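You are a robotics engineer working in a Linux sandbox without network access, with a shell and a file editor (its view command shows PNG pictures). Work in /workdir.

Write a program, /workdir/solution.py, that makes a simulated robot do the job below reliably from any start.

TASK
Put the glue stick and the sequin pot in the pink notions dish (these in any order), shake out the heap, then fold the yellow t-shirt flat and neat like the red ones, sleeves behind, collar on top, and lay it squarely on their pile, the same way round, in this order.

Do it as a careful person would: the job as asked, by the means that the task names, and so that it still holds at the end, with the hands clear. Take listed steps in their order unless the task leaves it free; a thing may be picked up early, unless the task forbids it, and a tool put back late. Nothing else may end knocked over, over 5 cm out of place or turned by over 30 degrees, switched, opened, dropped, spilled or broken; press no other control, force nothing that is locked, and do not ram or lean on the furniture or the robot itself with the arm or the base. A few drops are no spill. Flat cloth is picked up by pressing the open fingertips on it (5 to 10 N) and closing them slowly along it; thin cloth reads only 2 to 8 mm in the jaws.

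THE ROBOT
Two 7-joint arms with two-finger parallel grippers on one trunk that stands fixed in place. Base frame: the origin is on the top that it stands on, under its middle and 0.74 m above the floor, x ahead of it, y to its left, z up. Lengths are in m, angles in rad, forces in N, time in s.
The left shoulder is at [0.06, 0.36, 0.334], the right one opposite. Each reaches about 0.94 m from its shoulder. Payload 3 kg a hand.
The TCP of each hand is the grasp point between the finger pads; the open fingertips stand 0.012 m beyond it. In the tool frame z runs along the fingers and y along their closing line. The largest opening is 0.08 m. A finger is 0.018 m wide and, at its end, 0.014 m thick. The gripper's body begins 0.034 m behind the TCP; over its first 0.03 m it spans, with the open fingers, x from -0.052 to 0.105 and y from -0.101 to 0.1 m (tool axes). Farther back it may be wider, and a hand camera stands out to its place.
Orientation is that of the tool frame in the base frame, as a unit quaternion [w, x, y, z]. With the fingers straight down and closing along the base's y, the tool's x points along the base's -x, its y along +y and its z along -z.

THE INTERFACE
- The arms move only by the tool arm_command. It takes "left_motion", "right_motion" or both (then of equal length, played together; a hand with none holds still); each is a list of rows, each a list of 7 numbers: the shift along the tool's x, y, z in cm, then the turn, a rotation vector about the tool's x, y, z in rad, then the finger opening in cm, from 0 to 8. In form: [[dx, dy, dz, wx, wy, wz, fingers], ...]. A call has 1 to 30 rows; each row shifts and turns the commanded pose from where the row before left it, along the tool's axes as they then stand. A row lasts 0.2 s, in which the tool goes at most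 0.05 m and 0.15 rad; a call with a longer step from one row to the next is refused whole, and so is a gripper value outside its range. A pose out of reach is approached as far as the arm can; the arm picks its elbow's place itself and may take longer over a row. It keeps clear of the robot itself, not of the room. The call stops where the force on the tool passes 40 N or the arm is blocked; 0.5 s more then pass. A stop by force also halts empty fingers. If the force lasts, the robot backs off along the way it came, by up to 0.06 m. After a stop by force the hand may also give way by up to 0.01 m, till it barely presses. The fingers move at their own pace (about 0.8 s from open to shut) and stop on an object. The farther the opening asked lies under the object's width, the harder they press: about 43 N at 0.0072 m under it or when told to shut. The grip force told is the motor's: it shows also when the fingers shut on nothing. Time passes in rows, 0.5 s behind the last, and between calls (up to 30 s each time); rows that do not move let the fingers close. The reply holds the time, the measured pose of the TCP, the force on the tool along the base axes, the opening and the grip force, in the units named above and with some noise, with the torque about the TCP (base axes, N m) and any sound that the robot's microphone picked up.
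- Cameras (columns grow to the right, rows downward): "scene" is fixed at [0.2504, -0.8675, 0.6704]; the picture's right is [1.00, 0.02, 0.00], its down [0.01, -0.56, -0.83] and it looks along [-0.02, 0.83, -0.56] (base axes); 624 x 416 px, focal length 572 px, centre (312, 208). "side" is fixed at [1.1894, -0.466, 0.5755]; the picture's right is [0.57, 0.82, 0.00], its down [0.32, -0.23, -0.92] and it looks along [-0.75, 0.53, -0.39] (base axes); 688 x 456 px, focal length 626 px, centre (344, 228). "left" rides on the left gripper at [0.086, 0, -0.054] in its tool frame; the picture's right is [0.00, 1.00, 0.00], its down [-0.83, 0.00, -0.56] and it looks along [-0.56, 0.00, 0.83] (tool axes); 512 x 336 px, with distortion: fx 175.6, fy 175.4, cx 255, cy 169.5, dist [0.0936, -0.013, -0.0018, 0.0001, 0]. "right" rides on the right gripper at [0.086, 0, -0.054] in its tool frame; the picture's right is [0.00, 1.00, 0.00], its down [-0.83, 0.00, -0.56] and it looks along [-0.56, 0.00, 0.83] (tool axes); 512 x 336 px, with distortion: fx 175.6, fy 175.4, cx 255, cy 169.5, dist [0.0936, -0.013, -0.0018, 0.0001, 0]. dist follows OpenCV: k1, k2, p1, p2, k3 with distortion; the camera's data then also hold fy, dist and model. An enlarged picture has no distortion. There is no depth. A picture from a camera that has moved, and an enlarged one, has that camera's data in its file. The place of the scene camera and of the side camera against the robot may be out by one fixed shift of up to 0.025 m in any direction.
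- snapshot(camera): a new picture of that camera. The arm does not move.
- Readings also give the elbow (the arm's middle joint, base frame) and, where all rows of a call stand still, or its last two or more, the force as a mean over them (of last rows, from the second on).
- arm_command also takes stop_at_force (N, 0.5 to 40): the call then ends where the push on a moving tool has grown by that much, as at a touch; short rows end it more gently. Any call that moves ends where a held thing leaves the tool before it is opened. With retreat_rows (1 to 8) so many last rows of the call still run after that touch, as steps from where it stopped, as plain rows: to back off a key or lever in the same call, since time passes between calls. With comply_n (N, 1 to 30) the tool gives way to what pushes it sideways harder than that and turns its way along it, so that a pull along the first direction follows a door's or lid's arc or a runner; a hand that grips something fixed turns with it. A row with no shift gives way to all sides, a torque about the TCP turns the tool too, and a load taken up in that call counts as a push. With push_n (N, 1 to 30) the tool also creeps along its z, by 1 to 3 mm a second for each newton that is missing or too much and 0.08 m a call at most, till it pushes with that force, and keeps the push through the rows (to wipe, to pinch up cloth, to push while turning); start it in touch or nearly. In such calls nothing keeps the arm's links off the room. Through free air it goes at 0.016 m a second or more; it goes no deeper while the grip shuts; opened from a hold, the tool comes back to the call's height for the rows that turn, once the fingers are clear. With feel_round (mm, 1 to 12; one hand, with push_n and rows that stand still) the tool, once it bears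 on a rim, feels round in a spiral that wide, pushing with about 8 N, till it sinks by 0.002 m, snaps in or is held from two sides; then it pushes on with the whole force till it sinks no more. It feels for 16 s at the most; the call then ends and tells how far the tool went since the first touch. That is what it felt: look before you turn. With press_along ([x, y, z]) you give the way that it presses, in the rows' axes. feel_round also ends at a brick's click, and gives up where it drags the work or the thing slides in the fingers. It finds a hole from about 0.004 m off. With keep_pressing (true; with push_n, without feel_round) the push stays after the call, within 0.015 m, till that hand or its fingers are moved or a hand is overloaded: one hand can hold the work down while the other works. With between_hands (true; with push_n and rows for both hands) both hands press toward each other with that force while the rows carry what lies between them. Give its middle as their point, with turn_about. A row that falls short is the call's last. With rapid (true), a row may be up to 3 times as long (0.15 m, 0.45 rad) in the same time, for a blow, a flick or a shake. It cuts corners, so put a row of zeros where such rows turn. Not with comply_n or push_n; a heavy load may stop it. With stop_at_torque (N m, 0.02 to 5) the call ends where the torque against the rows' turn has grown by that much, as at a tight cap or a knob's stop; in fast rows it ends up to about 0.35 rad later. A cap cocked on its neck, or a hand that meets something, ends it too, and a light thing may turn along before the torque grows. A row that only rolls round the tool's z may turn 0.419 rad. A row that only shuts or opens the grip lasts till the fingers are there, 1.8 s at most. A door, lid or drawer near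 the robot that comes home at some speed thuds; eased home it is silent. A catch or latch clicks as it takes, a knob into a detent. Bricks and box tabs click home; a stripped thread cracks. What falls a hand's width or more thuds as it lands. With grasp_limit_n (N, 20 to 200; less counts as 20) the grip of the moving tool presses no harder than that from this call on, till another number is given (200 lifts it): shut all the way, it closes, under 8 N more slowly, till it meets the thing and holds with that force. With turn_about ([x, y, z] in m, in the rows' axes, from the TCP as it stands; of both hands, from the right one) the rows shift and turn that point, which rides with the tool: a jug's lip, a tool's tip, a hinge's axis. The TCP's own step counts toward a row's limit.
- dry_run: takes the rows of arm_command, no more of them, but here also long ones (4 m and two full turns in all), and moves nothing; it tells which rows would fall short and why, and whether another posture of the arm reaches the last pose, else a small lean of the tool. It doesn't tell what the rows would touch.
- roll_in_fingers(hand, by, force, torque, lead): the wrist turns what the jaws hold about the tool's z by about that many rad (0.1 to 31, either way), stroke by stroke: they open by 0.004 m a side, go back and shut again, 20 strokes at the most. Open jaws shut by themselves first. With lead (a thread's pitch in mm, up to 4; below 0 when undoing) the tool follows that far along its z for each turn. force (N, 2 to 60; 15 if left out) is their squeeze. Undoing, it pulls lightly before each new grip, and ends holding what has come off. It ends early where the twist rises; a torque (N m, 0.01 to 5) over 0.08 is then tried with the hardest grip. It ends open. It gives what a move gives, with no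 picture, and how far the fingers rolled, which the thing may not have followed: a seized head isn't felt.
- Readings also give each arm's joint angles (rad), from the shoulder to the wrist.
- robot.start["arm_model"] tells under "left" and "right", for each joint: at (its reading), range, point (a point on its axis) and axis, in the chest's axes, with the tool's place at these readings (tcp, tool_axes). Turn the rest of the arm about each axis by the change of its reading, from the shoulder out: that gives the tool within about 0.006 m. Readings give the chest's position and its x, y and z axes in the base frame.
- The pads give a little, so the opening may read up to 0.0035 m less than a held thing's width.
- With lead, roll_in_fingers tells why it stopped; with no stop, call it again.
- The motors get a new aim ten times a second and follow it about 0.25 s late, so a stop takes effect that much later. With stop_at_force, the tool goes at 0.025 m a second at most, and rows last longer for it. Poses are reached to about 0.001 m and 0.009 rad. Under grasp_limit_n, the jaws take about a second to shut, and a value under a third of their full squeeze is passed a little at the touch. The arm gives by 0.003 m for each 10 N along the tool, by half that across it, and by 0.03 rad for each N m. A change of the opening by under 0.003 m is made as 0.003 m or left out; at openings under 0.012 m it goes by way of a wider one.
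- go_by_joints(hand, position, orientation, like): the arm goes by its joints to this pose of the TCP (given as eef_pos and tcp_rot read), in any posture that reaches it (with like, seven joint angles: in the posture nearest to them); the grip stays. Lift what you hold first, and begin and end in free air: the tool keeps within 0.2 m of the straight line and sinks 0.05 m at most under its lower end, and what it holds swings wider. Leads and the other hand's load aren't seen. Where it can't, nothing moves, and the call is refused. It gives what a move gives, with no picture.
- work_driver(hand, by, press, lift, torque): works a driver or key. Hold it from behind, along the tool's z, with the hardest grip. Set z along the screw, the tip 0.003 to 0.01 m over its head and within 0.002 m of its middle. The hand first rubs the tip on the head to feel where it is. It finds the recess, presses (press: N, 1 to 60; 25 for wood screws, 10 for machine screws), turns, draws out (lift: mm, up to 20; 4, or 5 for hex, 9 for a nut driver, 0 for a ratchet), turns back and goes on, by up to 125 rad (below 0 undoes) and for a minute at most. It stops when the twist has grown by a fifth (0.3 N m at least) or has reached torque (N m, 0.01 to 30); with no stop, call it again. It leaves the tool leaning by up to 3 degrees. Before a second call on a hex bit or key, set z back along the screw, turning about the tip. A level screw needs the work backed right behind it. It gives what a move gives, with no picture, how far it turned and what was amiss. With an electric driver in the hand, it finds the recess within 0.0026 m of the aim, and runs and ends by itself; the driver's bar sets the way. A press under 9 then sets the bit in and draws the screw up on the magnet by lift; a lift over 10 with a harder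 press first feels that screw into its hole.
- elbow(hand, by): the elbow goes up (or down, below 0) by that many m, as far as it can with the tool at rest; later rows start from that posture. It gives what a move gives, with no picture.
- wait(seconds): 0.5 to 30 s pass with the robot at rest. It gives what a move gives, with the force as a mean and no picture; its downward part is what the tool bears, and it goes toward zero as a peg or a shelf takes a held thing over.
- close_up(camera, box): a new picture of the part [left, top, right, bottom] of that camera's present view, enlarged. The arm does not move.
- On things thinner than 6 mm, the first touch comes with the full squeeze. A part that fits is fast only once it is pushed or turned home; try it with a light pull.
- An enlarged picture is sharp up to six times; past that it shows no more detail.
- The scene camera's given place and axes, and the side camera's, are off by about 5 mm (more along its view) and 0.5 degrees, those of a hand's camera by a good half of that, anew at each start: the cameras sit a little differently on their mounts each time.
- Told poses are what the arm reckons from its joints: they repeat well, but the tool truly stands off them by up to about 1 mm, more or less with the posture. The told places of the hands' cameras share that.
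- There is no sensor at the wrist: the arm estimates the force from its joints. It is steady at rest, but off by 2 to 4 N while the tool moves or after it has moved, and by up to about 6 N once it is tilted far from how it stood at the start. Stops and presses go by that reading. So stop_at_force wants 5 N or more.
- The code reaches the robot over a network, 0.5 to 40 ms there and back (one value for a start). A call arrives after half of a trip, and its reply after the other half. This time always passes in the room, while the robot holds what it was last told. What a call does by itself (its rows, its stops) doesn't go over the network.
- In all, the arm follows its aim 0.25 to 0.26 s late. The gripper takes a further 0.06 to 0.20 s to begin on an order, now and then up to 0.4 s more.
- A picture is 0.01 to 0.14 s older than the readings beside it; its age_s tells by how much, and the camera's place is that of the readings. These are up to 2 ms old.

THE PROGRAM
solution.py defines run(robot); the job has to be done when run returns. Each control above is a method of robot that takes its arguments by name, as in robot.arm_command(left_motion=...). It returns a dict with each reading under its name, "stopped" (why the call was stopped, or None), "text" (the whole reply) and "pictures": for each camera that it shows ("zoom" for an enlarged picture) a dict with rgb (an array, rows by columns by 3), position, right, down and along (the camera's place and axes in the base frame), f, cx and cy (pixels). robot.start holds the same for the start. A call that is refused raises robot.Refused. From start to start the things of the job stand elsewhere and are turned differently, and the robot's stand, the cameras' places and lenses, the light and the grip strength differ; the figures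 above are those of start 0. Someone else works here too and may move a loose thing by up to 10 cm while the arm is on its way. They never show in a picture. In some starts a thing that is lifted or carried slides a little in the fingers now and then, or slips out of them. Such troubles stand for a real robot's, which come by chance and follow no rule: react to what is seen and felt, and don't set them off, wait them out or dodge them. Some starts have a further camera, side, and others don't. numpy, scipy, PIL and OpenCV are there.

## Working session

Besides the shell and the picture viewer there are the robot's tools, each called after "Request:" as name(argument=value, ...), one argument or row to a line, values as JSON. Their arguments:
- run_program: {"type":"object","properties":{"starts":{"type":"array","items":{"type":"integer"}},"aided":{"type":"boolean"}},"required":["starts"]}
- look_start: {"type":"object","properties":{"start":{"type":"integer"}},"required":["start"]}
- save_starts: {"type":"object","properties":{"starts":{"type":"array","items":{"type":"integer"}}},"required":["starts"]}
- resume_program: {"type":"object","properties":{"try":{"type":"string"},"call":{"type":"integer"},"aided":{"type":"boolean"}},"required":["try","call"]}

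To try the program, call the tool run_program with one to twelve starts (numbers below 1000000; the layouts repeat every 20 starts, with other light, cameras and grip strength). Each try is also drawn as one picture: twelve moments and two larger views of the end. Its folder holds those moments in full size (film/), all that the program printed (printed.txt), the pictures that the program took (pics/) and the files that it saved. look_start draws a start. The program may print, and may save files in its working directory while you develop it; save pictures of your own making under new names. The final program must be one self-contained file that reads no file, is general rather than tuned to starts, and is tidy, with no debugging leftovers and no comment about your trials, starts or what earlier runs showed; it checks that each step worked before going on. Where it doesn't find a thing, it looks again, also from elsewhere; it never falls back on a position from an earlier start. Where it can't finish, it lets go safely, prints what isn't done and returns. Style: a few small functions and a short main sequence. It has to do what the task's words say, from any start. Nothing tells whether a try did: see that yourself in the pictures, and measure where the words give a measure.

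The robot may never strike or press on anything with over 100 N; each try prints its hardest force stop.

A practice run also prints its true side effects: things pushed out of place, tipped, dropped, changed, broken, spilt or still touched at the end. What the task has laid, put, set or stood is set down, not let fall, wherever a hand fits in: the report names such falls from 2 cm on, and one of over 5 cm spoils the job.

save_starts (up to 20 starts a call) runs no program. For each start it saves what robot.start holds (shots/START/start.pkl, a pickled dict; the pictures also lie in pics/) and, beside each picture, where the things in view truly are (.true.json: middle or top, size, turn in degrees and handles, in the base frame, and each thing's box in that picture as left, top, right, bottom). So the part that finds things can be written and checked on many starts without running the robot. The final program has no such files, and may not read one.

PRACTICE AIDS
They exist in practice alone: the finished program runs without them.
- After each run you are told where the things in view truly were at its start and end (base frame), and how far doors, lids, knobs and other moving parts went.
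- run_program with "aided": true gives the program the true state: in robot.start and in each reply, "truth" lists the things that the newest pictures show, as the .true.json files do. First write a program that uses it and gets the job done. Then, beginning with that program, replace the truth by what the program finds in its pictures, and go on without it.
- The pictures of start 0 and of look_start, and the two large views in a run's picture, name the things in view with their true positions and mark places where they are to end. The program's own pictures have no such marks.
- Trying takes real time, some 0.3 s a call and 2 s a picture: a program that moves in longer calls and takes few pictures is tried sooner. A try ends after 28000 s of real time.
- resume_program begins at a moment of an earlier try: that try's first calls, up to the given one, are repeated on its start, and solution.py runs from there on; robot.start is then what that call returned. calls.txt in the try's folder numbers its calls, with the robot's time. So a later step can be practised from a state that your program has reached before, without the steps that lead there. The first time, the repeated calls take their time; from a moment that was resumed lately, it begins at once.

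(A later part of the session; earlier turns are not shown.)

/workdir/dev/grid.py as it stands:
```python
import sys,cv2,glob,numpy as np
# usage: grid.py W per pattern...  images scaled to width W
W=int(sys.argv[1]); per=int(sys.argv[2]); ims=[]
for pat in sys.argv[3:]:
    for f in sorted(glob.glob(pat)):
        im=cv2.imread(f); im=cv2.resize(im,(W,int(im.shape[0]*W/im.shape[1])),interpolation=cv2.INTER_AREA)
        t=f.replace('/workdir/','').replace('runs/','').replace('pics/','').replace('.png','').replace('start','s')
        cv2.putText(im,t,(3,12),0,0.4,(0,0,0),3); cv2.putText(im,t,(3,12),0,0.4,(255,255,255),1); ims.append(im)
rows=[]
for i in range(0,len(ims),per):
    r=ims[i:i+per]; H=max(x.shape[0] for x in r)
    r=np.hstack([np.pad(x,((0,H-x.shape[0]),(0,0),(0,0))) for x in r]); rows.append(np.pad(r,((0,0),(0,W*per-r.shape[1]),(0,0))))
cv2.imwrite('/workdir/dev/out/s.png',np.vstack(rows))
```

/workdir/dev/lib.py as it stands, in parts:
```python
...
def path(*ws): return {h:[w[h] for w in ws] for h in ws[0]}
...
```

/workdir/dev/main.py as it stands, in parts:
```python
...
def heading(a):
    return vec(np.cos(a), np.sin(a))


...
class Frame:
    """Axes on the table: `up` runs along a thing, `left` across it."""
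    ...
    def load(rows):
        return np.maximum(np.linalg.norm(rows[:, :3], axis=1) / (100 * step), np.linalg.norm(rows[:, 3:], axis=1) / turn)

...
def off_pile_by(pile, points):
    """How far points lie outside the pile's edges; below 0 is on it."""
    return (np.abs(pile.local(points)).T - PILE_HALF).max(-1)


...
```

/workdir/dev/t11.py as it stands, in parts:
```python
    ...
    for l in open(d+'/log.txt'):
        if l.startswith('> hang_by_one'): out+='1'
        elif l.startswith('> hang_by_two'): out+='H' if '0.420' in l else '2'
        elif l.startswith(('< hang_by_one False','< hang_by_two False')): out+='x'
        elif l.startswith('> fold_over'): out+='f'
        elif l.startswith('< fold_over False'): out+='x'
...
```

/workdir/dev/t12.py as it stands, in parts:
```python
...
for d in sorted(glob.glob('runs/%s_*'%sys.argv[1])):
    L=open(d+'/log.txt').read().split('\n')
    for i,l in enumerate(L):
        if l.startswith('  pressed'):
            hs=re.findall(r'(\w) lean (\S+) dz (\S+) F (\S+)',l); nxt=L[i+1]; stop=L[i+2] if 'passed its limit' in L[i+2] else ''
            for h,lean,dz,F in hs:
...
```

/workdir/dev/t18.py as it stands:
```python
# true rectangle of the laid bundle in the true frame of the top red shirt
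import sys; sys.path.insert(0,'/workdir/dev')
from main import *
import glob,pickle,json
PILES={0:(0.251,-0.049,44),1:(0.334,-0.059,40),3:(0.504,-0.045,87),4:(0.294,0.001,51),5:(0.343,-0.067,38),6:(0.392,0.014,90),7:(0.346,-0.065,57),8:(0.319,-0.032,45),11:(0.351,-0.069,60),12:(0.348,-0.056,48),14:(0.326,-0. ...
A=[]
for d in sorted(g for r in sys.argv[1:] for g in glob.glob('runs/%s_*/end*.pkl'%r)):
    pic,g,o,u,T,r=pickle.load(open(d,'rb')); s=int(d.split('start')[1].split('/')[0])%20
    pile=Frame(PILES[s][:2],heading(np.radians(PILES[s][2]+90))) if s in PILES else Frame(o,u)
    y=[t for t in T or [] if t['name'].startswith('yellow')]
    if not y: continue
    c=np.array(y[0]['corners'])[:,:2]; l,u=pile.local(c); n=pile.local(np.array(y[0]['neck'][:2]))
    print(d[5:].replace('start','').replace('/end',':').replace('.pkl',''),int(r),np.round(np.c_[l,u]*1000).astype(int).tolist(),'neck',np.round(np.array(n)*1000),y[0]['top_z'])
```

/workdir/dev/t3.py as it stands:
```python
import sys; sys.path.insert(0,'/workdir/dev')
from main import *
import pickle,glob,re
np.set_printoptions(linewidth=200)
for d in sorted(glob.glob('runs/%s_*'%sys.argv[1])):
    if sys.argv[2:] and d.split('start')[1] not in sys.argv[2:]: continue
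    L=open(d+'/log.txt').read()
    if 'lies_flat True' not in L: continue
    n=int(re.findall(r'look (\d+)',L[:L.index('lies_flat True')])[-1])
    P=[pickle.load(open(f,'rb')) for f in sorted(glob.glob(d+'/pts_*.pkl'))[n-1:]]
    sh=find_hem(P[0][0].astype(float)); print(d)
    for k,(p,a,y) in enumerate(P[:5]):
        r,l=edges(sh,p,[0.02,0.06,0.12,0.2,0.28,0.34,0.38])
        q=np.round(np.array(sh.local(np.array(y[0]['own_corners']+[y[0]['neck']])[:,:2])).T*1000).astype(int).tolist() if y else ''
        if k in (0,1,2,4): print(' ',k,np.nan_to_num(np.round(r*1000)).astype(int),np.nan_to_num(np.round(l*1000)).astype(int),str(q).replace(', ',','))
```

```bash
cd /workdir && python3 dev/t10.py 030 031 034 | cut -c1-190 | grep -v "no hem" | awk '$3=="pr0.0000" || $3=="pr0.0001"' | sed 's/tips//; s/tops//; s/area.*\] \[\[/ [[/' | tr -d ',' | cut -c1-150; python3 dev/t3.py 034 206 272 243 261 267 270 273 257
```

```text
030_180 7 pr0.0000 1  [[238 327] [-221 299]]  [361 377 397 418 387 360 335]  [[234 326] [-219 302]] 0.95
030_180 30 pr0.0000 1  [[192 321] [-208 341]]  [331 366 405 419 373 354 352]  [[198 328] [-201 351]] 0.9
030_180 31 pr0.0000 1  [[199 311] [-207 348]]  [343 389 406 422 396 377 363]  [[168 316] [-203 328]] 0.94
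030_181 7 pr0.0000 1  [[238 338] [-239 331]]  [363 385 406 424 398 377 362]  [[235 335] [-236 339]] 0.97
030_181 29 pr0.0000 1  [[210 340] [-242 338]]  [351 357 387 419 404 382 366]  [[205 341] [-239 346]] 0.96
030_181 30 pr0.0000 1  [[216 322] [-207 303]]  [356 379 399 419 407 387 364]  [[217 317] [-155 309]] 0.95
030_182 8 pr0.0000 0  [[183 333] [-150 387]]  [328 370 388 414 406 0 0]  [[150 302] [-72 322]] 0.87
030_182 9 pr0.0000 0  [[187 321] [-150 385]]  [330 369 389 414 407 0 0]  [[150 302] [-72 321]] 0.87
030_182 19 pr0.0000 1  [[215 341] [-220 331]]  [358 375 403 420 392 376 347]  [[217 339] [-210 330]] 0.93
030_182 42 pr0.0000 1  [[184 349] [-236 327]]  [351 353 397 417 389 371 353]  [[181 358] [-229 331]] 0.92
030_182 43 pr0.0000 1  [[179 353] [-197 296]]  [333 378 396 415 389 369 323]  [[146 307] [-169 287]] 0.92
030_183 9 pr0.0000 1  [[233 332] [-228 351]]  [359 375 397 426 401 377 369]  [[232 341] [-222 358]] 0.96
030_183 26 pr0.0000 1  [[220 339] [-187 346]]  [353 375 392 418 399 381 352]  [[220 344] [-177 341]] 0.93
030_184 10 pr0.0000 1  [[222 337] [-236 341]]  [342 374 399 426 409 383 367]  [[213 336] [-236 349]] 0.94
030_184 41 pr0.0000 1  [[238 342] [-174 282]]  [370 382 402 428 393 315 0]  [[234 351] [-175 278]] 0.9
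030_184 42 pr0.0000 1  [[193 371] [-192 353]]  [382 397 410 428 405 385 366]  [[168 324] [-166 315]] 0.94
030_186 13 pr0.0000 1  [[202 347] [-199 319]]  [359 369 388 410 365 320 327]  [[182 360] [-188 315]] 0.89
030_186 14 pr0.0000 1  [[201 347] [-200 319]]  [359 367 388 410 365 320 325]  [[182 360] [-188 315]] 0.89
030_186 15 pr0.0000 1  [[203 346] [-199 321]]  [360 369 387 411 365 323 328]  [[183 360] [-187 317]] 0.89
030_186 32 pr0.0000 1  [[238 311] [-195 311]]  [341 360 380 402 360 314 319]  [[245 322] [-186 309]] 0.89
030_186 33 pr0.0000 1  [[239 309] [-192 313]]  [340 359 379 403 359 317 319]  [[246 319] [-185 311]] 0.89
030_186 34 pr0.0000 1  [[238 311] [-194 311]]  [341 358 380 401 361 316 318]  [[245 321] [-186 310]] 0.89
030_187 7 pr0.0000 1  [[231 331] [-251 325]]  [368 383 394 424 403 379 364]  [[223 340] [-248 334]] 0.97
030_187 37 pr0.0000 1  [[240 337] [-193 348]]  [370 389 411 428 393 354 354]  [[232 339] [-191 345]] 0.94
030_187 38 pr0.0000 1  [[188 349] [-221 322]]  [359 391 408 424 400 381 361]  [[151 315] [-223 319]] 0.94
030_187 39 pr0.0000 1  [[186 362] [-217 350]]  [370 388 403 419 397 380 367]  [[152 322] [-216 344]] 0.94
030_189 7 pr0.0000 1  [[235 337] [-238 336]]  [361 382 408 427 399 379 365]  [[232 335] [-235 346]] 0.97
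030_189 26 pr0.0000 1  [[203 363] [-218 332]]  [372 386 403 418 367 349 345]  [[187 371] [-211 345]] 0.91
030_189 27 pr0.0000 1  [[239 336] [-200 341]]  [366 390 406 420 395 380 361]  [[239 346] [-196 308]] 0.96
030_190 9 pr0.0000 0  [[203 351] [-157 324]]  [362 363 397 423 381 328 0]  [[199 365] [-140 319]] 0.87
030_190 10 pr0.0000 1  [[222 325] [-238 332]]  [347 379 400 421 402 385 366]  [[224 339] [-227 340]] 0.97
030_190 33 pr0.0000 1  [[195 314] [-231 328]]  [325 342 402 420 390 370 352]  [[203 321] [-227 342]] 0.92
030_190 34 pr0.0000 1  [[174 346] [-201 347]]  [0 377 399 418 396 376 363]  [[144 304] [-183 319]] 0.94
030_190 35 pr0.0000 1  [[176 351] [-201 348]]  [0 383 403 419 398 380 365]  [[141 315] [-175 324]] 0.94
030_190 36 pr0.0000 1  [[181 359] [-205 351]]  [290 389 409 420 399 382 367]  [[161 310] [-177 336]] 0.95
030_190 37 pr0.0000 1  [[187 369] [-200 355]]  [372 394 408 420 399 383 368]  [[167 321] [-168 337]] 0.94
030_190 45 pr0.0000 1  [[235 341] [-229 318]]  [373 385 404 415 373 358 344]  [[238 354] [-223 333]] 0.95
030_196 9 pr0.0000 1  [[202 339] [-231 330]]  [348 352 388 418 393 377 361]  [[197 352] [-232 332]] 0.93
030_196 10 pr0.0000 1  [[195 327] [-205 299]]  [346 369 387 408 390 374 352]  [[176 299] [-167 300]] 0.93
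030_196 20 pr0.0000 1  [[225 334] [-219 313]]  [352 368 389 410 379 363 348]  [[230 339] [-214 317]] 0.93
030_197 7 pr0.0000 1  [[221 342] [-250 327]]  [367 373 394 424 404 379 364]  [[214 342] [-247 333]] 0.95
030_197 26 pr0.0000 1  [[230 330] [-173 315]]  [351 368 383 418 409 376 0]  [[227 337] [-111 325]] 0.9
030_197 27 pr0.0000 1  [[206 324] [-201 341]]  [354 379 388 419 411 395 369]  [[194 313] [-171 333]] 0.92
030_198 7 pr0.0000 1  [[234 343] [-224 349]]  [368 383 406 435 400 377 353]  [[235 348] [-212 356]] 0.96
030_198 39 pr0.0000 1  [[222 364] [-233 339]]  [380 395 413 431 397 376 361]  [[222 358] [-221 352]] 0.96
031_200 7 pr0.0000 1  [[220 340] [-200 332]]  [357 371 390 415 383 336 336]  [[218 339] [-199 333]] 0.92
031_204 9 pr0.0000 0  [[187 344] [-162 286]]  [350 342 383 424 399 298 0]  [[189 341] [-151 283]] 0.85
031_204 10 pr0.0000 1  [[194 358] [-197 304]]  [370 384 399 421 397 360 315]  [[173 315] [-185 301]] 0.9
031_206 12 pr0.0000 1  [[245 333] [-196 370]]  [372 388 406 412 412 396 380]  [[245 338] [-142 354]] 0.95
031_217 5 pr0.0000 1  [[233 326] [-190 360]]  [360 378 402 424 393 380 366]  [[222 319] [-159 345]] 0.93
031_220 6 pr0.0000 1  [[220 329] [-218 331]]  [357 372 389 421 381 359 349]  [[210 325] [-214 348]] 0.93
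031_224 11 pr0.0000 0  [[221 339] [-148 311]]  [357 371 388 420 370 0 0]  [[219 350] [-153 312]] 0.87
031_224 12 pr0.0000 1  [[193 360] [-230 336]]  [371 382 395 417 395 371 356]  [[189 342] [-233 348]] 0.94
031_237 4 pr0.0000 1  [[235 331] [-229 340]]  [371 389 409 425 401 388 372]  [[230 327] [-220 346]] 0.98
031_238 6 pr0.0000 1  [[242 323] [-238 339]]  [365 382 406 426 398 385 373]  [[244 331] [-234 344]] 0.99
031_240 7 pr0.0000 0  [[218 334] [-181 309]]  [350 366 389 420 388 316 0]  [[217 339] [-182 302]] 0.87
031_240 8 pr0.0000 1  [[182 343] [-209 331]]  [284 378 398 421 395 352 340]  [[159 308] [-205 339]] 0.91
031_244 9 pr0.0000 1  [[191 322] [-239 343]]  [330 336 399 427 409 387 371]  [[189 335] [-233 354]] 0.93
031_257 7 pr0.0000 1  [[240 335] [-227 340]]  [365 381 403 425 398 375 354]  [[236 338] [-219 347]] 0.96
034_206 6 pr0.0000 1  [[237 328] [-242 330]]  [374 391 411 430 410 397 378]  [[229 325] [-234 331]] 0.99
034_243 10 pr0.0000 1  [[224 334] [-220 336]]  [335 361 387 418 387 373 356]  [[223 340] [-216 334]] 0.94
034_257 4 pr0.0000 1  [[233 335] [-193 363]]  [370 385 409 430 399 384 370]  [[221 325] [-148 350]] 0.93
034_261 4 pr0.0000 1  [[239 335] [-236 337]]  [366 381 406 427 403 390 373]  [[237 330] [-226 348]] 0.98
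034_263 9 pr0.0000 0  [[191 324] [-151 386]]  [338 361 378 414 408 0 0]  [[172 300] [-63 352]] 0.84
034_263 10 pr0.0000 0  [[191 327] [-152 387]]  [339 361 380 414 410 373 0]  [[172 302] [-64 353]] 0.84
034_263 27 pr0.0000 1  [[218 359] [-178 290]]  [376 389 404 422 388 327 0]  [[206 354] [-181 286]] 0.9
034_265 9 pr0.0000 1  [[239 325] [-195 291]]  [356 371 391 419 373 317 300]  [[243 333] [-154 264]] 0.91
034_266 7 pr0.0000 1  [[230 331] [-238 333]]  [359 382 405 430 399 377 363]  [[223 328] [-231 346]] 0.96
034_267 5 pr0.0000 1  [[239 337] [-237 332]]  [366 383 404 424 398 383 364]  [[227 336] [-234 341]] 0.98
034_270 9 pr0.0000 1  [[194 337] [-246 339]]  [346 345 398 426 410 388 372]  [[189 350] [-240 348]] 0.94
034_272 15 pr0.0000 1  [[219 338] [-228 333]]  [345 358 388 417 397 378 354]  [[216 340] [-219 331]] 0.95
034_273 8 pr0.0000 1  [[212 351] [-205 326]]  [356 363 397 425 402 354 340]  [[213 357] [-199 323]] 0.91
034_278 8 pr0.0000 1  [[213 357] [-239 340]]  [377 395 417 426 408 395 379]  [[178 360] [-237 341]] 0.95
runs/034_start206
  0 [-152 -157 -159 -160 -218 -239 -188] [157 158 159 161 219 231 182] [[-150,3],[142,17],[229,325],[-234,331],[9,427]]
  1 [-104 -105 -105 -126 -222 -200 -155] [156 158 159 159 219 231 182] [[-45,3],[142,15],[229,325],[-224,303],[6,427]]
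  2 [-92 -91 -91 -90 -86 -87 -84] [156 158 158 160 219 233 181] [[-27,3],[142,15],[229,326],[60,318],[4,425]]
  4 [-93 -92 -90 -91 -85 -84 -81] [61 65 67 71 71 74 75] [[-26,1],[22,10],[-45,326],[49,314],[9,423]]
runs/034_start243
  0 [-153 -152 -151 -152 -197 -220 -142] [152 151 152 153 201 224 132] [[-152,8],[144,2],[223,340],[-216,334],[8,426]]
  1 [ -99 -105 -111 -127 -205 -187 -124] [151 152 152 153 203 224 133] [[-43,17],[142,-2],[223,340],[-213,306],[8,425]]
  2 [-87 -88 -89 -89 -89 -91 -94] [150 153 153 153 201 223 131] [[-29,21],[142,-2],[223,340],[26,343],[7,424]]
  4 [-81 -84 -87 -89 -92 -92 -96] [83 83 82 83 87 90 92] [[-16,17],[43,9],[-19,328],[15,332],[8,423]]
runs/034_start257
  0 [-157 -154 -155 -159 -173 -191 -170] [155 153 156 156 201 234 175] [[-147,8],[155,20],[221,325],[-148,350],[2,434]]
  1 [-107 -110 -115 -141 -174 -196 -147] [144 144 148 152 202 229 172] [[-49,7],[143,13],[220,320],[-149,335],[0,431]]
  2 [ -98 -101 -101  -96 -100 -104 -106] [144 145 149 151 202 227 167] [[-32,14],[143,13],[220,320],[19,346],[1,430]]
  4 [ -92  -95  -98  -97 -102 -108 -109] [89 88 87 85 85 84 83] [[-24,11],[39,30],[-35,323],[17,346],[1,430]]
runs/034_start261
  0 [-160 -158 -157 -158 -211 -238 -181] [154 158 157 157 211 240 162] [[-152,17],[144,7],[237,330],[-226,348],[11,431]]
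  1 [-102 -104 -121 -145 -224 -198 -148] [146 150 152 154 213 237 163] [[-44,16],[136,5],[236,324],[-223,314],[4,424]]
  2 [ -96  -96  -94  -88  -89  -98 -103] [146 149 151 153 212 234 156] [[-26,22],[136,5],[236,324],[41,347],[3,423]]
  4 [ -89  -89  -90  -89  -90  -97 -100] [76 76 80 80 81 79 81] [[-19,18],[25,5],[-43,325],[41,344],[5,421]]
runs/034_start267
  0 [-160 -160 -161 -160 -215 -236 -168] [161 161 160 160 211 240 166] [[-158,5],[158,8],[227,336],[-234,341],[4,430]]
  1 [ -97  -98 -100 -122 -222 -182 -136] [156 158 158 158 211 238 164] [[-37,6],[152,3],[227,334],[-223,305],[1,428]]
  2 [-95 -94 -93 -91 -90 -93 -93] [157 158 158 158 211 239 164] [[-26,14],[152,3],[227,334],[40,338],[-1,426]]
  4 [-88 -89 -88 -89 -90 -92 -91] [84 86 86 87 88 88 86] [[-17,9],[27,10],[-43,338],[37,339],[1,426]]
runs/034_start270
  0 [-159 -159 -159 -160 -212 -248 -178] [157 159 159 159 180 196 131] [[-156,10],[142,16],[189,350],[-240,348],[5,431]]
  1 [-157 -158 -160 -160 -210 -248 -177] [156 161 160 161 212 235 145] [[-154,9],[145,21],[232,349],[-240,348],[6,430]]
  2 [-103 -107 -109 -124 -215 -195 -146] [151 156 155 158 215 231 144] [[-44,10],[137,17],[234,342],[-228,310],[3,428]]
  4 [-88 -88 -89 -88 -90 -98 -98] [ 98 102 102 120 218 182 140] [[-17,12],[52,9],[226,309],[48,350],[3,428]]
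runs/034_start272
  0 [-156 -155 -155 -156 -206 -227 -156] [153 156 155 155 202 221 134] [[-157,6],[146,-5],[216,340],[-219,331],[2,419]]
  1 [ -95 -101 -102 -121 -207 -180 -135] [151 154 156 156 202 222 134] [[-40,4],[142,-7],[216,340],[-211,303],[0,417]]
  2 [-67 -72 -79 -80 -80 -85 -87] [151 155 155 156 202 221 133] [[-27,10],[142,-7],[216,340],[40,328],[-1,416]]
  4 [-64 -69 -77 -79 -79 -85 -86] [ 63  69  75  82  89  98 104] [[-19,6],[12,0],[-11,338],[37,328],[1,415]]
runs/034_start273
  0 [-150 -152 -153 -155 -187 -195 -137] [149 152 153 153 195 212 138] [[-148,13],[141,11],[213,357],[-199,323],[-6,427]]
  1 [-151 -153 -153 -156 -189 -188 -135] [150 154 156 157 212 226 145] [[-147,15],[144,14],[238,342],[-199,323],[-2,425]]
  2 [-152 -154 -156 -161 -207 -202 -149] [151 155 158 158 211 231 150] [[-148,18],[144,15],[238,342],[-217,314],[-2,425]]
  4 [-94 -97 -96 -95 -96 -98 -95] [147 150 153 155 211 231 150] [[-31,24],[137,10],[238,341],[23,315],[-3,424]]
```

View /workdir/dev/out/s.png

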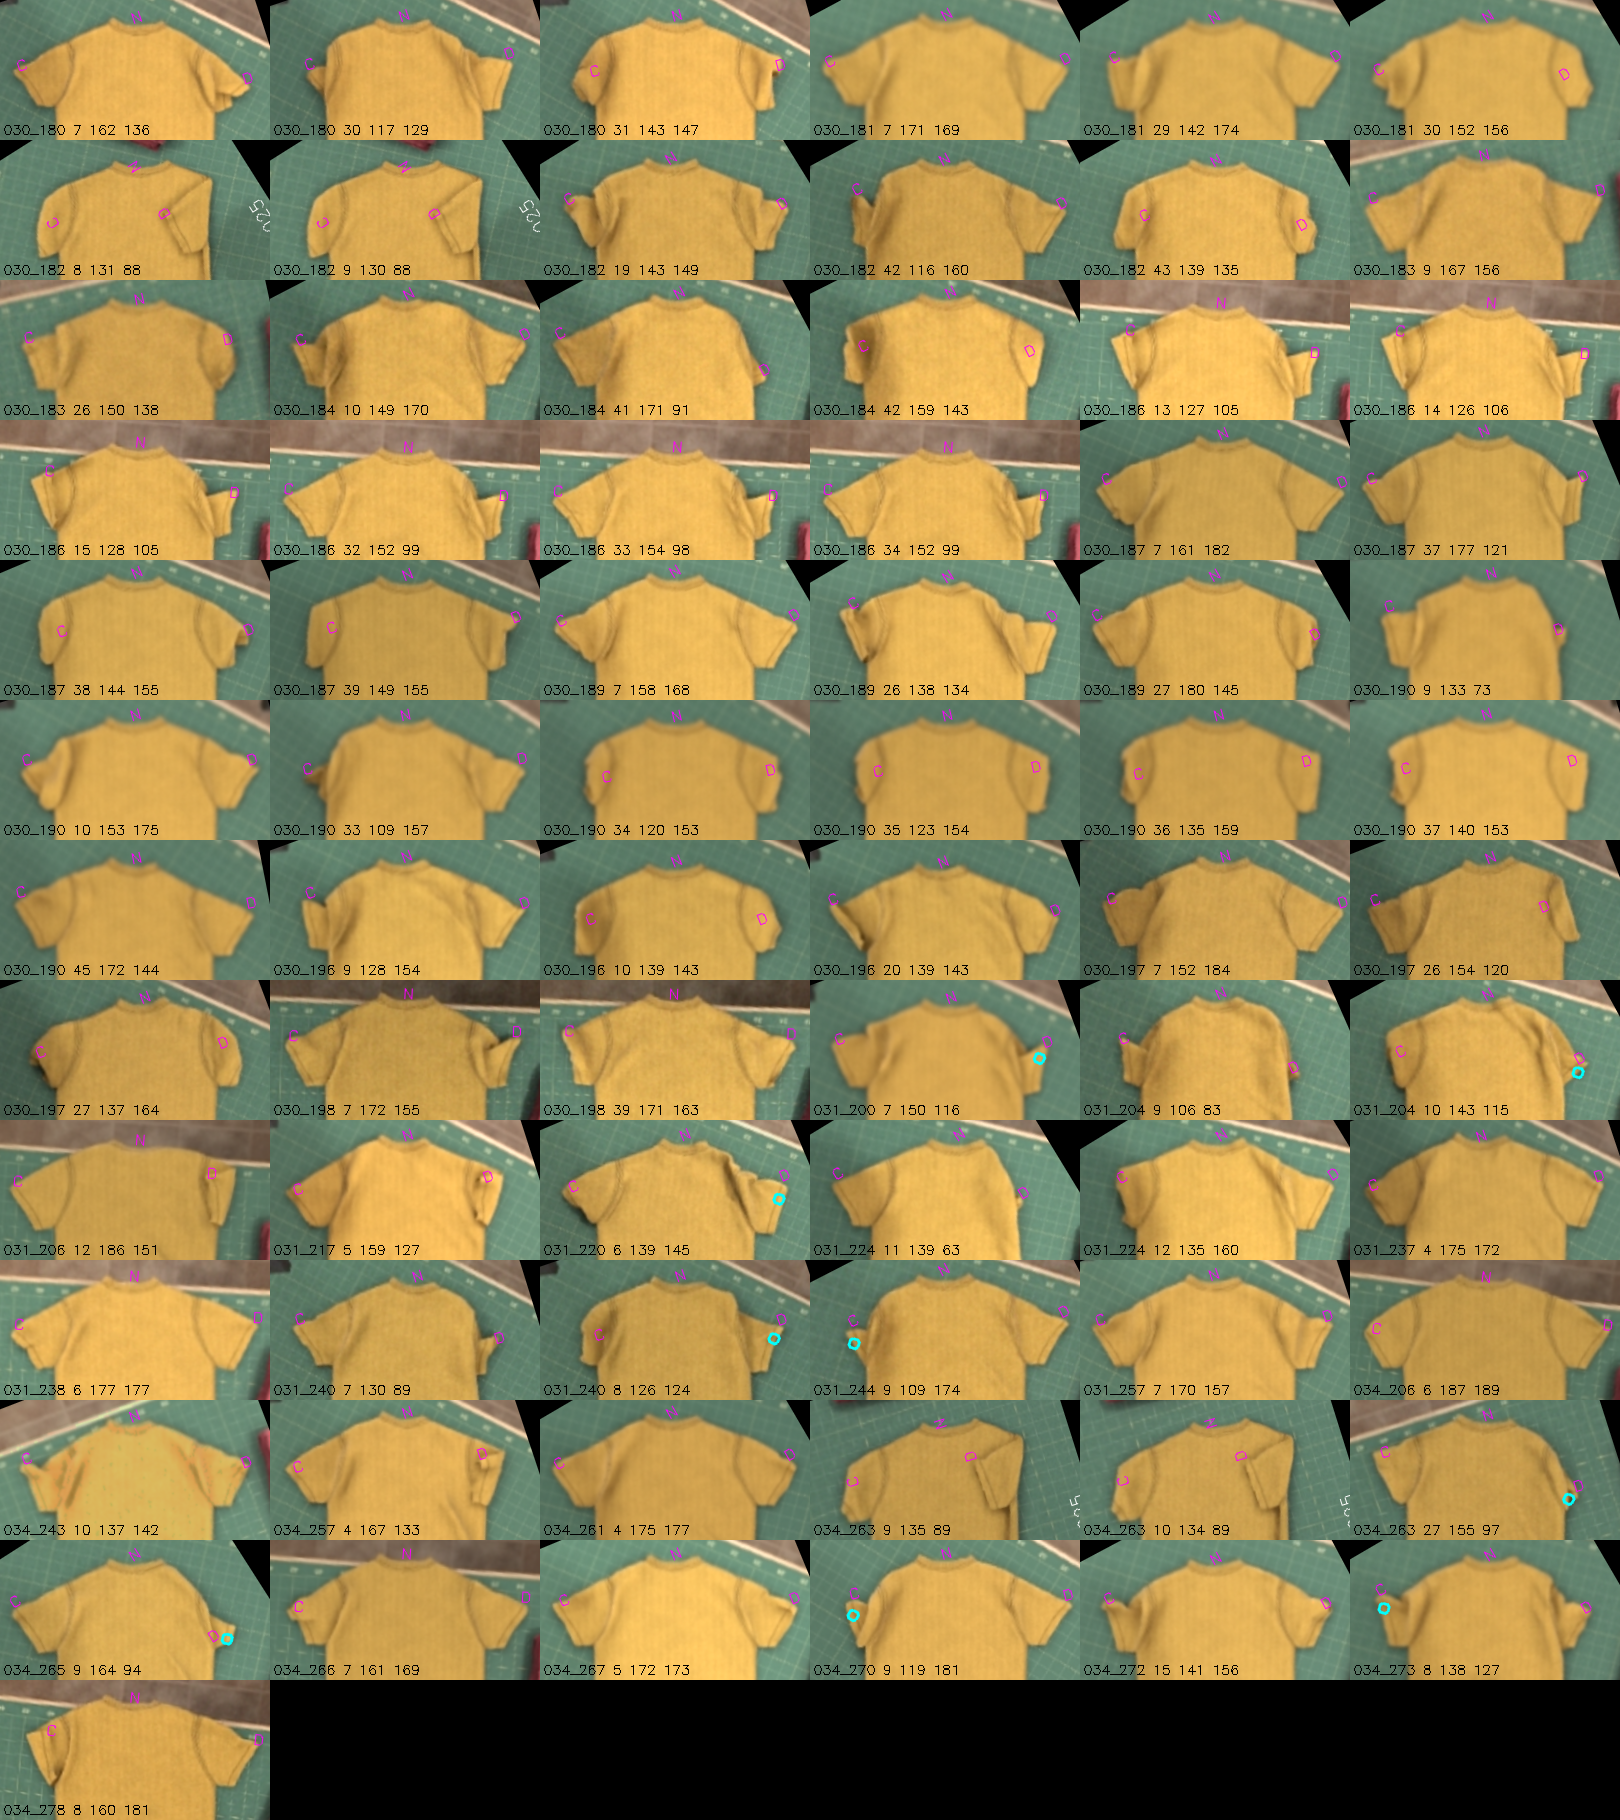

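```bash
cd /workdir && cat dev/t5.py; python3 dev/t5.py 034; python3 dev/t18.py 034; python3 dev/grid.py 260 6 'runs/034_start*/end[12]_a.png'
```

```text
# outline of the laid bundle in the pile's frame, from end*.pkl
import sys; sys.path.insert(0,'/workdir/dev')
from main import *
import glob,pickle
f=lambda v:str(np.nan_to_num(np.round(np.array(v)*1000)).astype(int).tolist()).replace(' ','')
for d in sorted(g for r in sys.argv[1:] for g in glob.glob('runs/%s_*/end*.pkl'%r)):
    pic,g,o,u,T,r=pickle.load(open(d,'rb')); pile=Frame(o,u); v=View(pic,g); c=see_shirt(v,pile,0.054); p=c.points
    R,L=edges(pile,p,[-0.09,-0.04,0,0.04,0.08]); t,b=-edges(Frame(pile.origin,pile.left),p,[-0.07,-0.04,0,0.04,0.07])
    y=[t for t in T or [] if t['name'].startswith('yellow')]; e=''
    if y: y=y[0]; e='z %s op %s hem,neck %s'%(y['top_z'],y['lies_open'],f(pile.local(np.array(y['own_corners'][:2]+[y['neck']])[:,:2])[1]))
    ex=[(q.max(),-q.min()) for q in pile.local(p)]
    print(d[5:].replace('start','').replace('/end',':').replace('.pkl',''),int(r),'ext',f(ex),'R',f(R),'L',f(L),'bot',f(b),'top',f(t),'pr %.4f'%c.print_area,e)
034_243:1 1 ext [[99,94],[122,116]] R [-87,-91,-92,-93,-85] L [95,94,96,98,98] bot [-113,-115,-115,-114,-112] top [114,121,115,107,104] pr 0.0063 z 0.082 op 0.31 hem,neck [53,58,121]
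034_243:2 1 ext [[103,94],[121,115]] R [-87,-91,-92,-94,-87] L [92,93,97,100,102] bot [-114,-114,-115,-113,-111] top [107,121,114,117,104] pr 0.0063 z 0.072 op 0.31 hem,neck [53,59,122]
034_257:1 1 ext [[102,106],[134,118]] R [-93,-101,-105,-106,-90] L [94,98,99,101,102] bot [-118,-116,-116,-116,-112] top [124,132,124,120,108] pr 0.0059 z 0.082 op 0.32 hem,neck [55,44,124]
034_257:2 0 ext [[107,108],[137,118]] R [-93,-102,-105,-108,-90] L [96,98,102,105,107] bot [-117,-118,-118,-117,-113] top [124,137,122,127,113] pr 0.0055 z 0.074 op 0.34 hem,neck [57,45,127]
034_261:1 1 ext [[90,104],[121,111]] R [-96,-98,-101,-104,-87] L [90,90,90,88,86] bot [-110,-110,-111,-110,-109] top [118,113,112,105,97] pr 0.0060 z 0.077 op 0.28 hem,neck [64,72,114]
034_261:2 1 ext [[93,103],[121,112]] R [-93,-96,-101,-103,-91] L [91,92,91,92,91] bot [-110,-111,-112,-110,-109] top [117,118,114,117,97] pr 0.0060 z 0.071 op 0.3 hem,neck [65,72,117]
034_266:1 0 ext [[109,97],[130,111]] R [-58,-71,-81,-88,-94] L [109,104,101,99,98] bot [-68,-111,-106,-104,-103] top [117,115,115,127,120] pr 0.0062 z 0.082 op 0.29 hem,neck [72,59,115]
034_266:2 0 ext [[109,99],[125,111]] R [-57,-73,-81,-90,-96] L [109,106,103,100,100] bot [-67,-111,-111,-106,-103] top [121,117,112,124,119] pr 0.0061 z 0.071 op 0.3 hem,neck [73,59,117]
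034_267:1 1 ext [[97,92],[128,121]] R [-80,-84,-87,-87,-89] L [94,93,94,95,86] bot [-120,-120,-118,-117,-116] top [118,122,115,125,118] pr 0.0064 z 0.077 op 0.29 hem,neck [64,55,120]
034_267:2 1 ext [[99,97],[127,119]] R [-79,-84,-87,-91,-96] L [96,94,96,98,92] bot [-119,-118,-118,-117,-116] top [118,120,112,127,118] pr 0.0063 z 0.071 op 0.3 hem,neck [62,56,118]
034_270:1 0 ext [[99,92],[136,104]] R [-87,-86,-87,-91,-89] L [96,98,98,98,94] bot [-103,-103,-102,-100,-100] top [126,120,115,133,127] pr 0.0061 z 0.075 op 0.29 hem,neck [67,68,120]
034_270:2 1 ext [[100,94],[127,107]] R [-85,-86,-89,-92,-93] L [94,98,98,99,99] bot [-102,-105,-107,-105,-103] top [124,118,111,126,124] pr 0.0062 z 0.07 op 0.3 hem,neck [68,68,116]
034_273:1 1 ext [[106,94],[114,111]] R [-79,-83,-85,-87,-93] L [106,100,98,96,90] bot [-110,3,2,6,-107] top [104,113,98,108,105] pr 0.0000 z 0.08 op 0.27 hem,neck [65,75,101]
034_273:2 1 ext [[105,99],[112,113]] R [-74,-84,-88,-94,-98] L [105,100,97,98,89] bot [-112,7,8,10,-109] top [103,106,102,112,105] pr 0.0000 z 0.073 op 0.28 hem,neck [66,73,105]
034_278:1 0 ext [[104,95],[100,128]] R [-86,-82,-81,-93,20] L [104,102,100,96,95] bot [-115,-119,-125,-127,-124] top [68,69,64,93,99] pr 0.0048 z 0.122 op 0.25 hem,neck [24,23,21]
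034_278:2 1 ext [[109,96],[120,128]] R [-81,-83,-84,-94,-84] L [106,106,101,99,93] bot [-117,-122,-126,-126,-124] top [107,120,106,94,107] pr 0.0059 z 0.088 op 0.29 hem,neck [25,24,104]
034_243:1 1 [[100, 97], [95, -113], [-90, -112], [-89, 100]] neck [ -7. 119.] 0.082
034_243:2 1 [[-88, 103], [106, 95], [95, -112], [-89, -114]] neck [ -4. 119.] 0.072
034_257:1 1 [[-80, 120], [98, 97], [94, -105], [-81, -119]] neck [ -6. 126.] 0.082
034_257:2 0 [[-88, 119], [110, 95], [97, -106], [-80, -120]] neck [ -1. 129.] 0.074
034_261:1 1 [[79, 103], [86, -107], [-93, -110], [-92, 107]] neck [-16. 114.] 0.077
034_261:2 1 [[82, 103], [93, -102], [-91, -112], [-98, 103]] neck [-12. 117.] 0.071
034_266:1 0 [[84, 119], [109, -101], [-57, -107], [-100, 104]] neck [-15. 119.] 0.082
034_266:2 0 [[91, 116], [110, -100], [-57, -108], [-103, 106]] neck [-14. 121.] 0.071
034_267:1 1 [[-93, 99], [87, 113], [97, -110], [-74, -118]] neck [ -5. 120.] 0.077
034_267:2 1 [[-98, 98], [88, 111], [99, -108], [-71, -118]] neck [ -5. 119.] 0.071
034_270:1 0 [[-92, 119], [90, 115], [91, -100], [-85, -100]] neck [ -2. 120.] 0.075
034_270:2 1 [[-97, 119], [92, 113], [91, -101], [-85, -99]] neck [ -2. 116.] 0.07
034_273:1 1 [[79, 100], [104, -96], [-78, -106], [-96, 95]] neck [ -8. 101.] 0.08
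034_273:2 1 [[82, 100], [103, -100], [-76, -112], [-104, 94]] neck [ -9. 105.] 0.073
034_278:1 0 [[89, 91], [94, -122], [-88, -102], [-88, 53]] neck [25. 17.] 0.122
034_278:2 1 [[89, 99], [96, -123], [-83, -110], [-75, 104]] neck [  5. 100.] 0.088
```

View /workdir/dev/out/s.png

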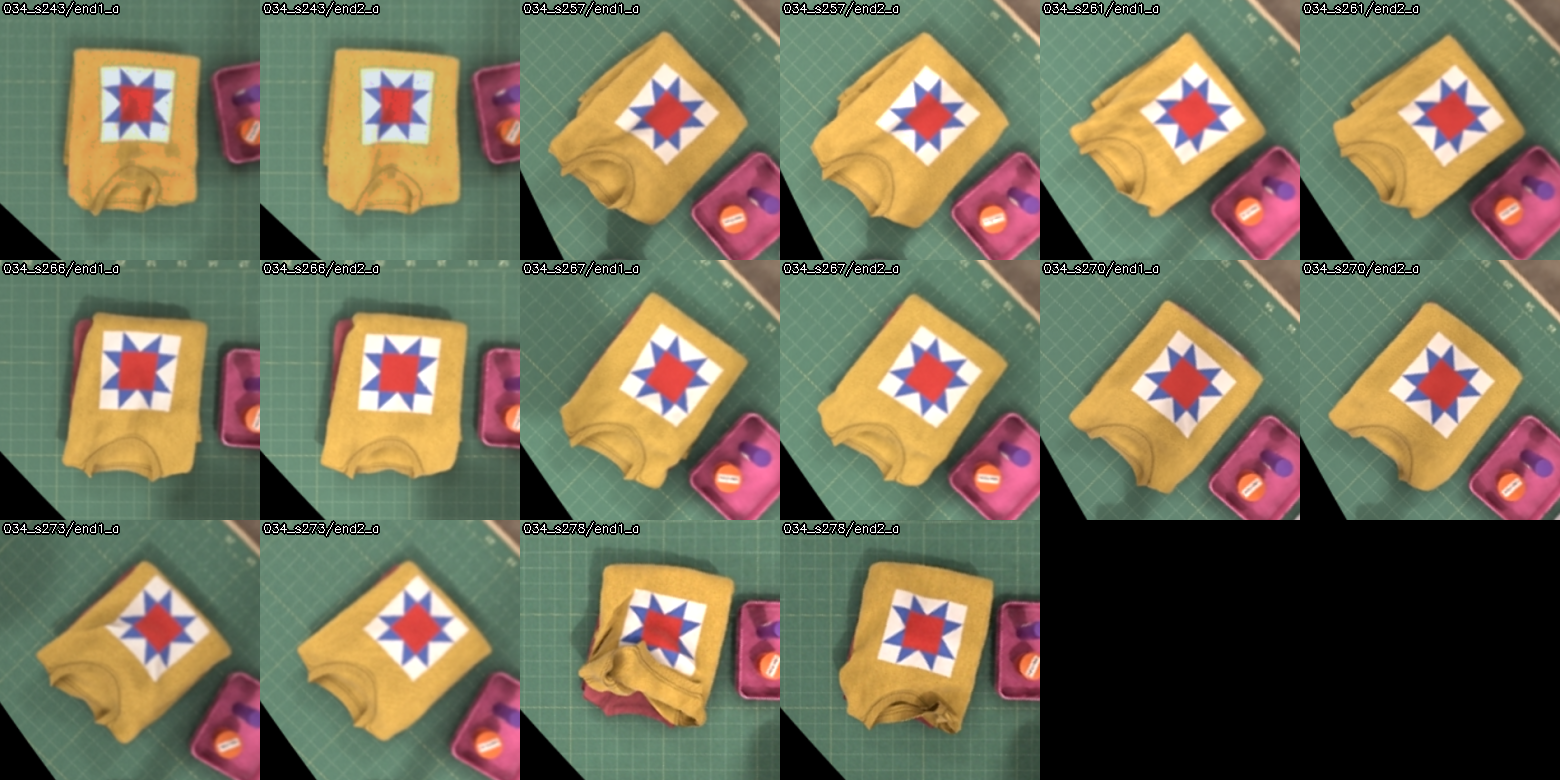

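```bash
cd /workdir && cat > dev/t19.py <<'E'
import sys; sys.path.insert(0,'/workdir/dev')
from main import *
import glob,re
for d in sorted(g for r in sys.argv[1:] for g in glob.glob('runs/%s_*'%r)):
    L=open(d+'/log.txt').read()
    i=L.find('< choose_site')
    if i<0: continue
    m=re.findall(r'< find_from_above F\(([-\d.]+),([-\d.]+),([-\d.]+)\)',L[:i])[-1]
    pile=Frame((float(m[0]),float(m[1])),heading(np.radians(float(m[2]))))
    out=[]
    for l in L.split('\n'):
        if l.startswith(('> fold_over','> hang_by')):
            pts=re.findall(r'\[([-\d.e]+), ([-\d.e]+)\]',l); n=2 if 'two' in l else 1
            o=min(off_pile_by(pile,np.array(p,float)) for p in pts[:n])
            if o<0.06: out.append('%s%d'%(l.split()[1][-3:],1000*o))
        if 'passed its limit' in l: out.append('!')
    print(d[5:],re.findall(r'< choose_site (.*)',L)[0],*out)
E
python3 dev/t19.py 029 030 031 034; grep -h "passed its limit" runs/034_start263/log.txt | head -2; cat runs/034_start263/printed.txt | tail -5; python3 - <<'E'
import pickle
t=pickle.load(open('/workdir/runs/034_start267/end2.pkl','rb'))[4]
for x in t: print(x)
E
```

```text
029_start120 F(0.325,0.310,-20)
029_start128 F(0.360,0.355,-28) two52 one48
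029_start133 F(0.375,0.365,-30)
029_start136 F(0.340,0.325,-23)
029_start152 F(0.360,0.355,-28)
029_start154 F(0.350,0.335,-25)
029_start157 F(0.335,0.320,-23)
029_start159 F(0.340,0.325,-23) two54
029_start164 F(0.360,0.355,-28)
029_start165 F(0.375,0.365,-30)
029_start171 F(0.375,0.300,-25)
029_start175 F(0.350,0.340,-25) two41 one59 !
030_start180 F(0.330,0.305,-20) one-42
030_start181 F(0.385,0.345,-30) one-43
030_start182 F(0.390,0.370,-32) one-46
030_start183 F(0.300,0.370,-12) ! ! ver50 one-45
030_start184 F(0.360,0.355,-28) one-42 one53 two53
030_start186 F(0.225,0.335,0) ! one55 one43
030_start187 F(0.370,0.310,-25) ver52 one-43 one55 one57
030_start189 F(0.390,0.370,-32) one-44 two55
030_start190 F(0.320,0.280,-18) one-44
030_start196 F(0.340,0.320,-23) two57
030_start197 F(0.325,0.310,-20) one-43 two54 two51
030_start198 F(0.220,0.325,-2) two55 ! ver39 ! one-44 one41 one33 one43 ! ver59 ver43 ! ! !
031_start200 F(0.335,0.325,-23)
031_start204 F(0.360,0.355,-28) two52
031_start206 F(0.225,0.335,0)
031_start217 F(0.325,0.310,-20)
031_start220 F(0.335,0.320,-23)
031_start224 F(0.370,0.360,-30) one58 ver54
031_start237 F(0.330,0.300,-20)
031_start238 F(0.220,0.330,0) ver46
031_start240 F(0.325,0.310,-20)
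031_start244 F(0.360,0.355,-28) two55
031_start257 F(0.325,0.305,-20)
034_start206 F(0.230,0.330,0) ver36
034_start243 F(0.330,0.400,-20)
034_start257 F(0.325,0.305,-20)
034_start261 F(0.375,0.360,-30)
034_start263 F(0.335,0.405,-20) ver12 ! ver12 ! ver12 ! ver12 ! ver13 ! ver11 ! ver12 ! ver12 ! ver12 !
034_start265 F(0.375,0.365,-30)
034_start266 F(0.225,0.335,0) ver28
034_start267 F(0.375,0.305,-25)
034_start270 F(0.320,0.280,-18) two56
034_start272 F(0.360,0.350,-28)
034_start273 F(0.375,0.365,-30)
034_start278 F(0.230,0.330,0)
  ! #347 stopped in row 13 (left hand): the force on the tool passed its limit at 40 N (the readings are from after the stop); the commanded pose is now the measured one
  ! #353 stopped in row 13 (left hand): the force on the tool passed its limit at 40 N (the readings are from after the stop); the commanded pose is now the measured one
{'name': 'glue stick', 'centre': [0.251, -0.22, 0.04], 'size': [0.025, 0.025, 0.072], 'yaw': -61.0, 'tilt': 0, 'foot_top_z': [0.004, 0.076]}
{'name': 'pink notions dish', 'top': [0.22, -0.215, 0.004], 'size': [0.108, 0.138], 'yaw': 47.0}
{'name': 'sequin pot', 'centre': [0.211, -0.184, 0.019], 'size': [0.042, 0.042, 0.03], 'yaw': -97.0, 'tilt': 0, 'foot_top_z': [0.004, 0.034]}
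{'name': 'yellow t-shirt', 'centre': [0.348, -0.07, 0.053], 'corners': [[0.317, 0.071, 0.048], [0.205, -0.078, 0.041], [0.383, -0.207, 0.054], [0.484, -0.07, 0.057]], 'top_z': 0.071, 'own_corners': [[0.276, -0.057, 0.054], [0.312, -0.014, 0.05], [0.286, -0.045, 0.05], [0.331, -0.007, 0.057]], 'lies_open': 0.3, 'neck': [0.249, 0.004, 0.033]}
{'name': 'folded red t-shirt', 'centre': [0.346, -0.065, 0.031], 'size': [0.189, 0.229, 0.021], 'yaw': 57.0, 'tilt': 0, 'foot_top_z': [0.021, 0.042]}
{'name': 'folded red t-shirt', 'centre': [0.346, -0.062, 0.01], 'size': [0.189, 0.229, 0.021], 'yaw': 55.0, 'tilt': 0, 'foot_top_z': [-0.002, 0.022]}
{'name': 'notions dish', 'centre': [0.22, -0.215, 0.014], 'size': [0.12, 0.15, 0.028], 'yaw': 47.0, 'tilt': 0, 'foot_top_z': [0.0, 0.028]}
```

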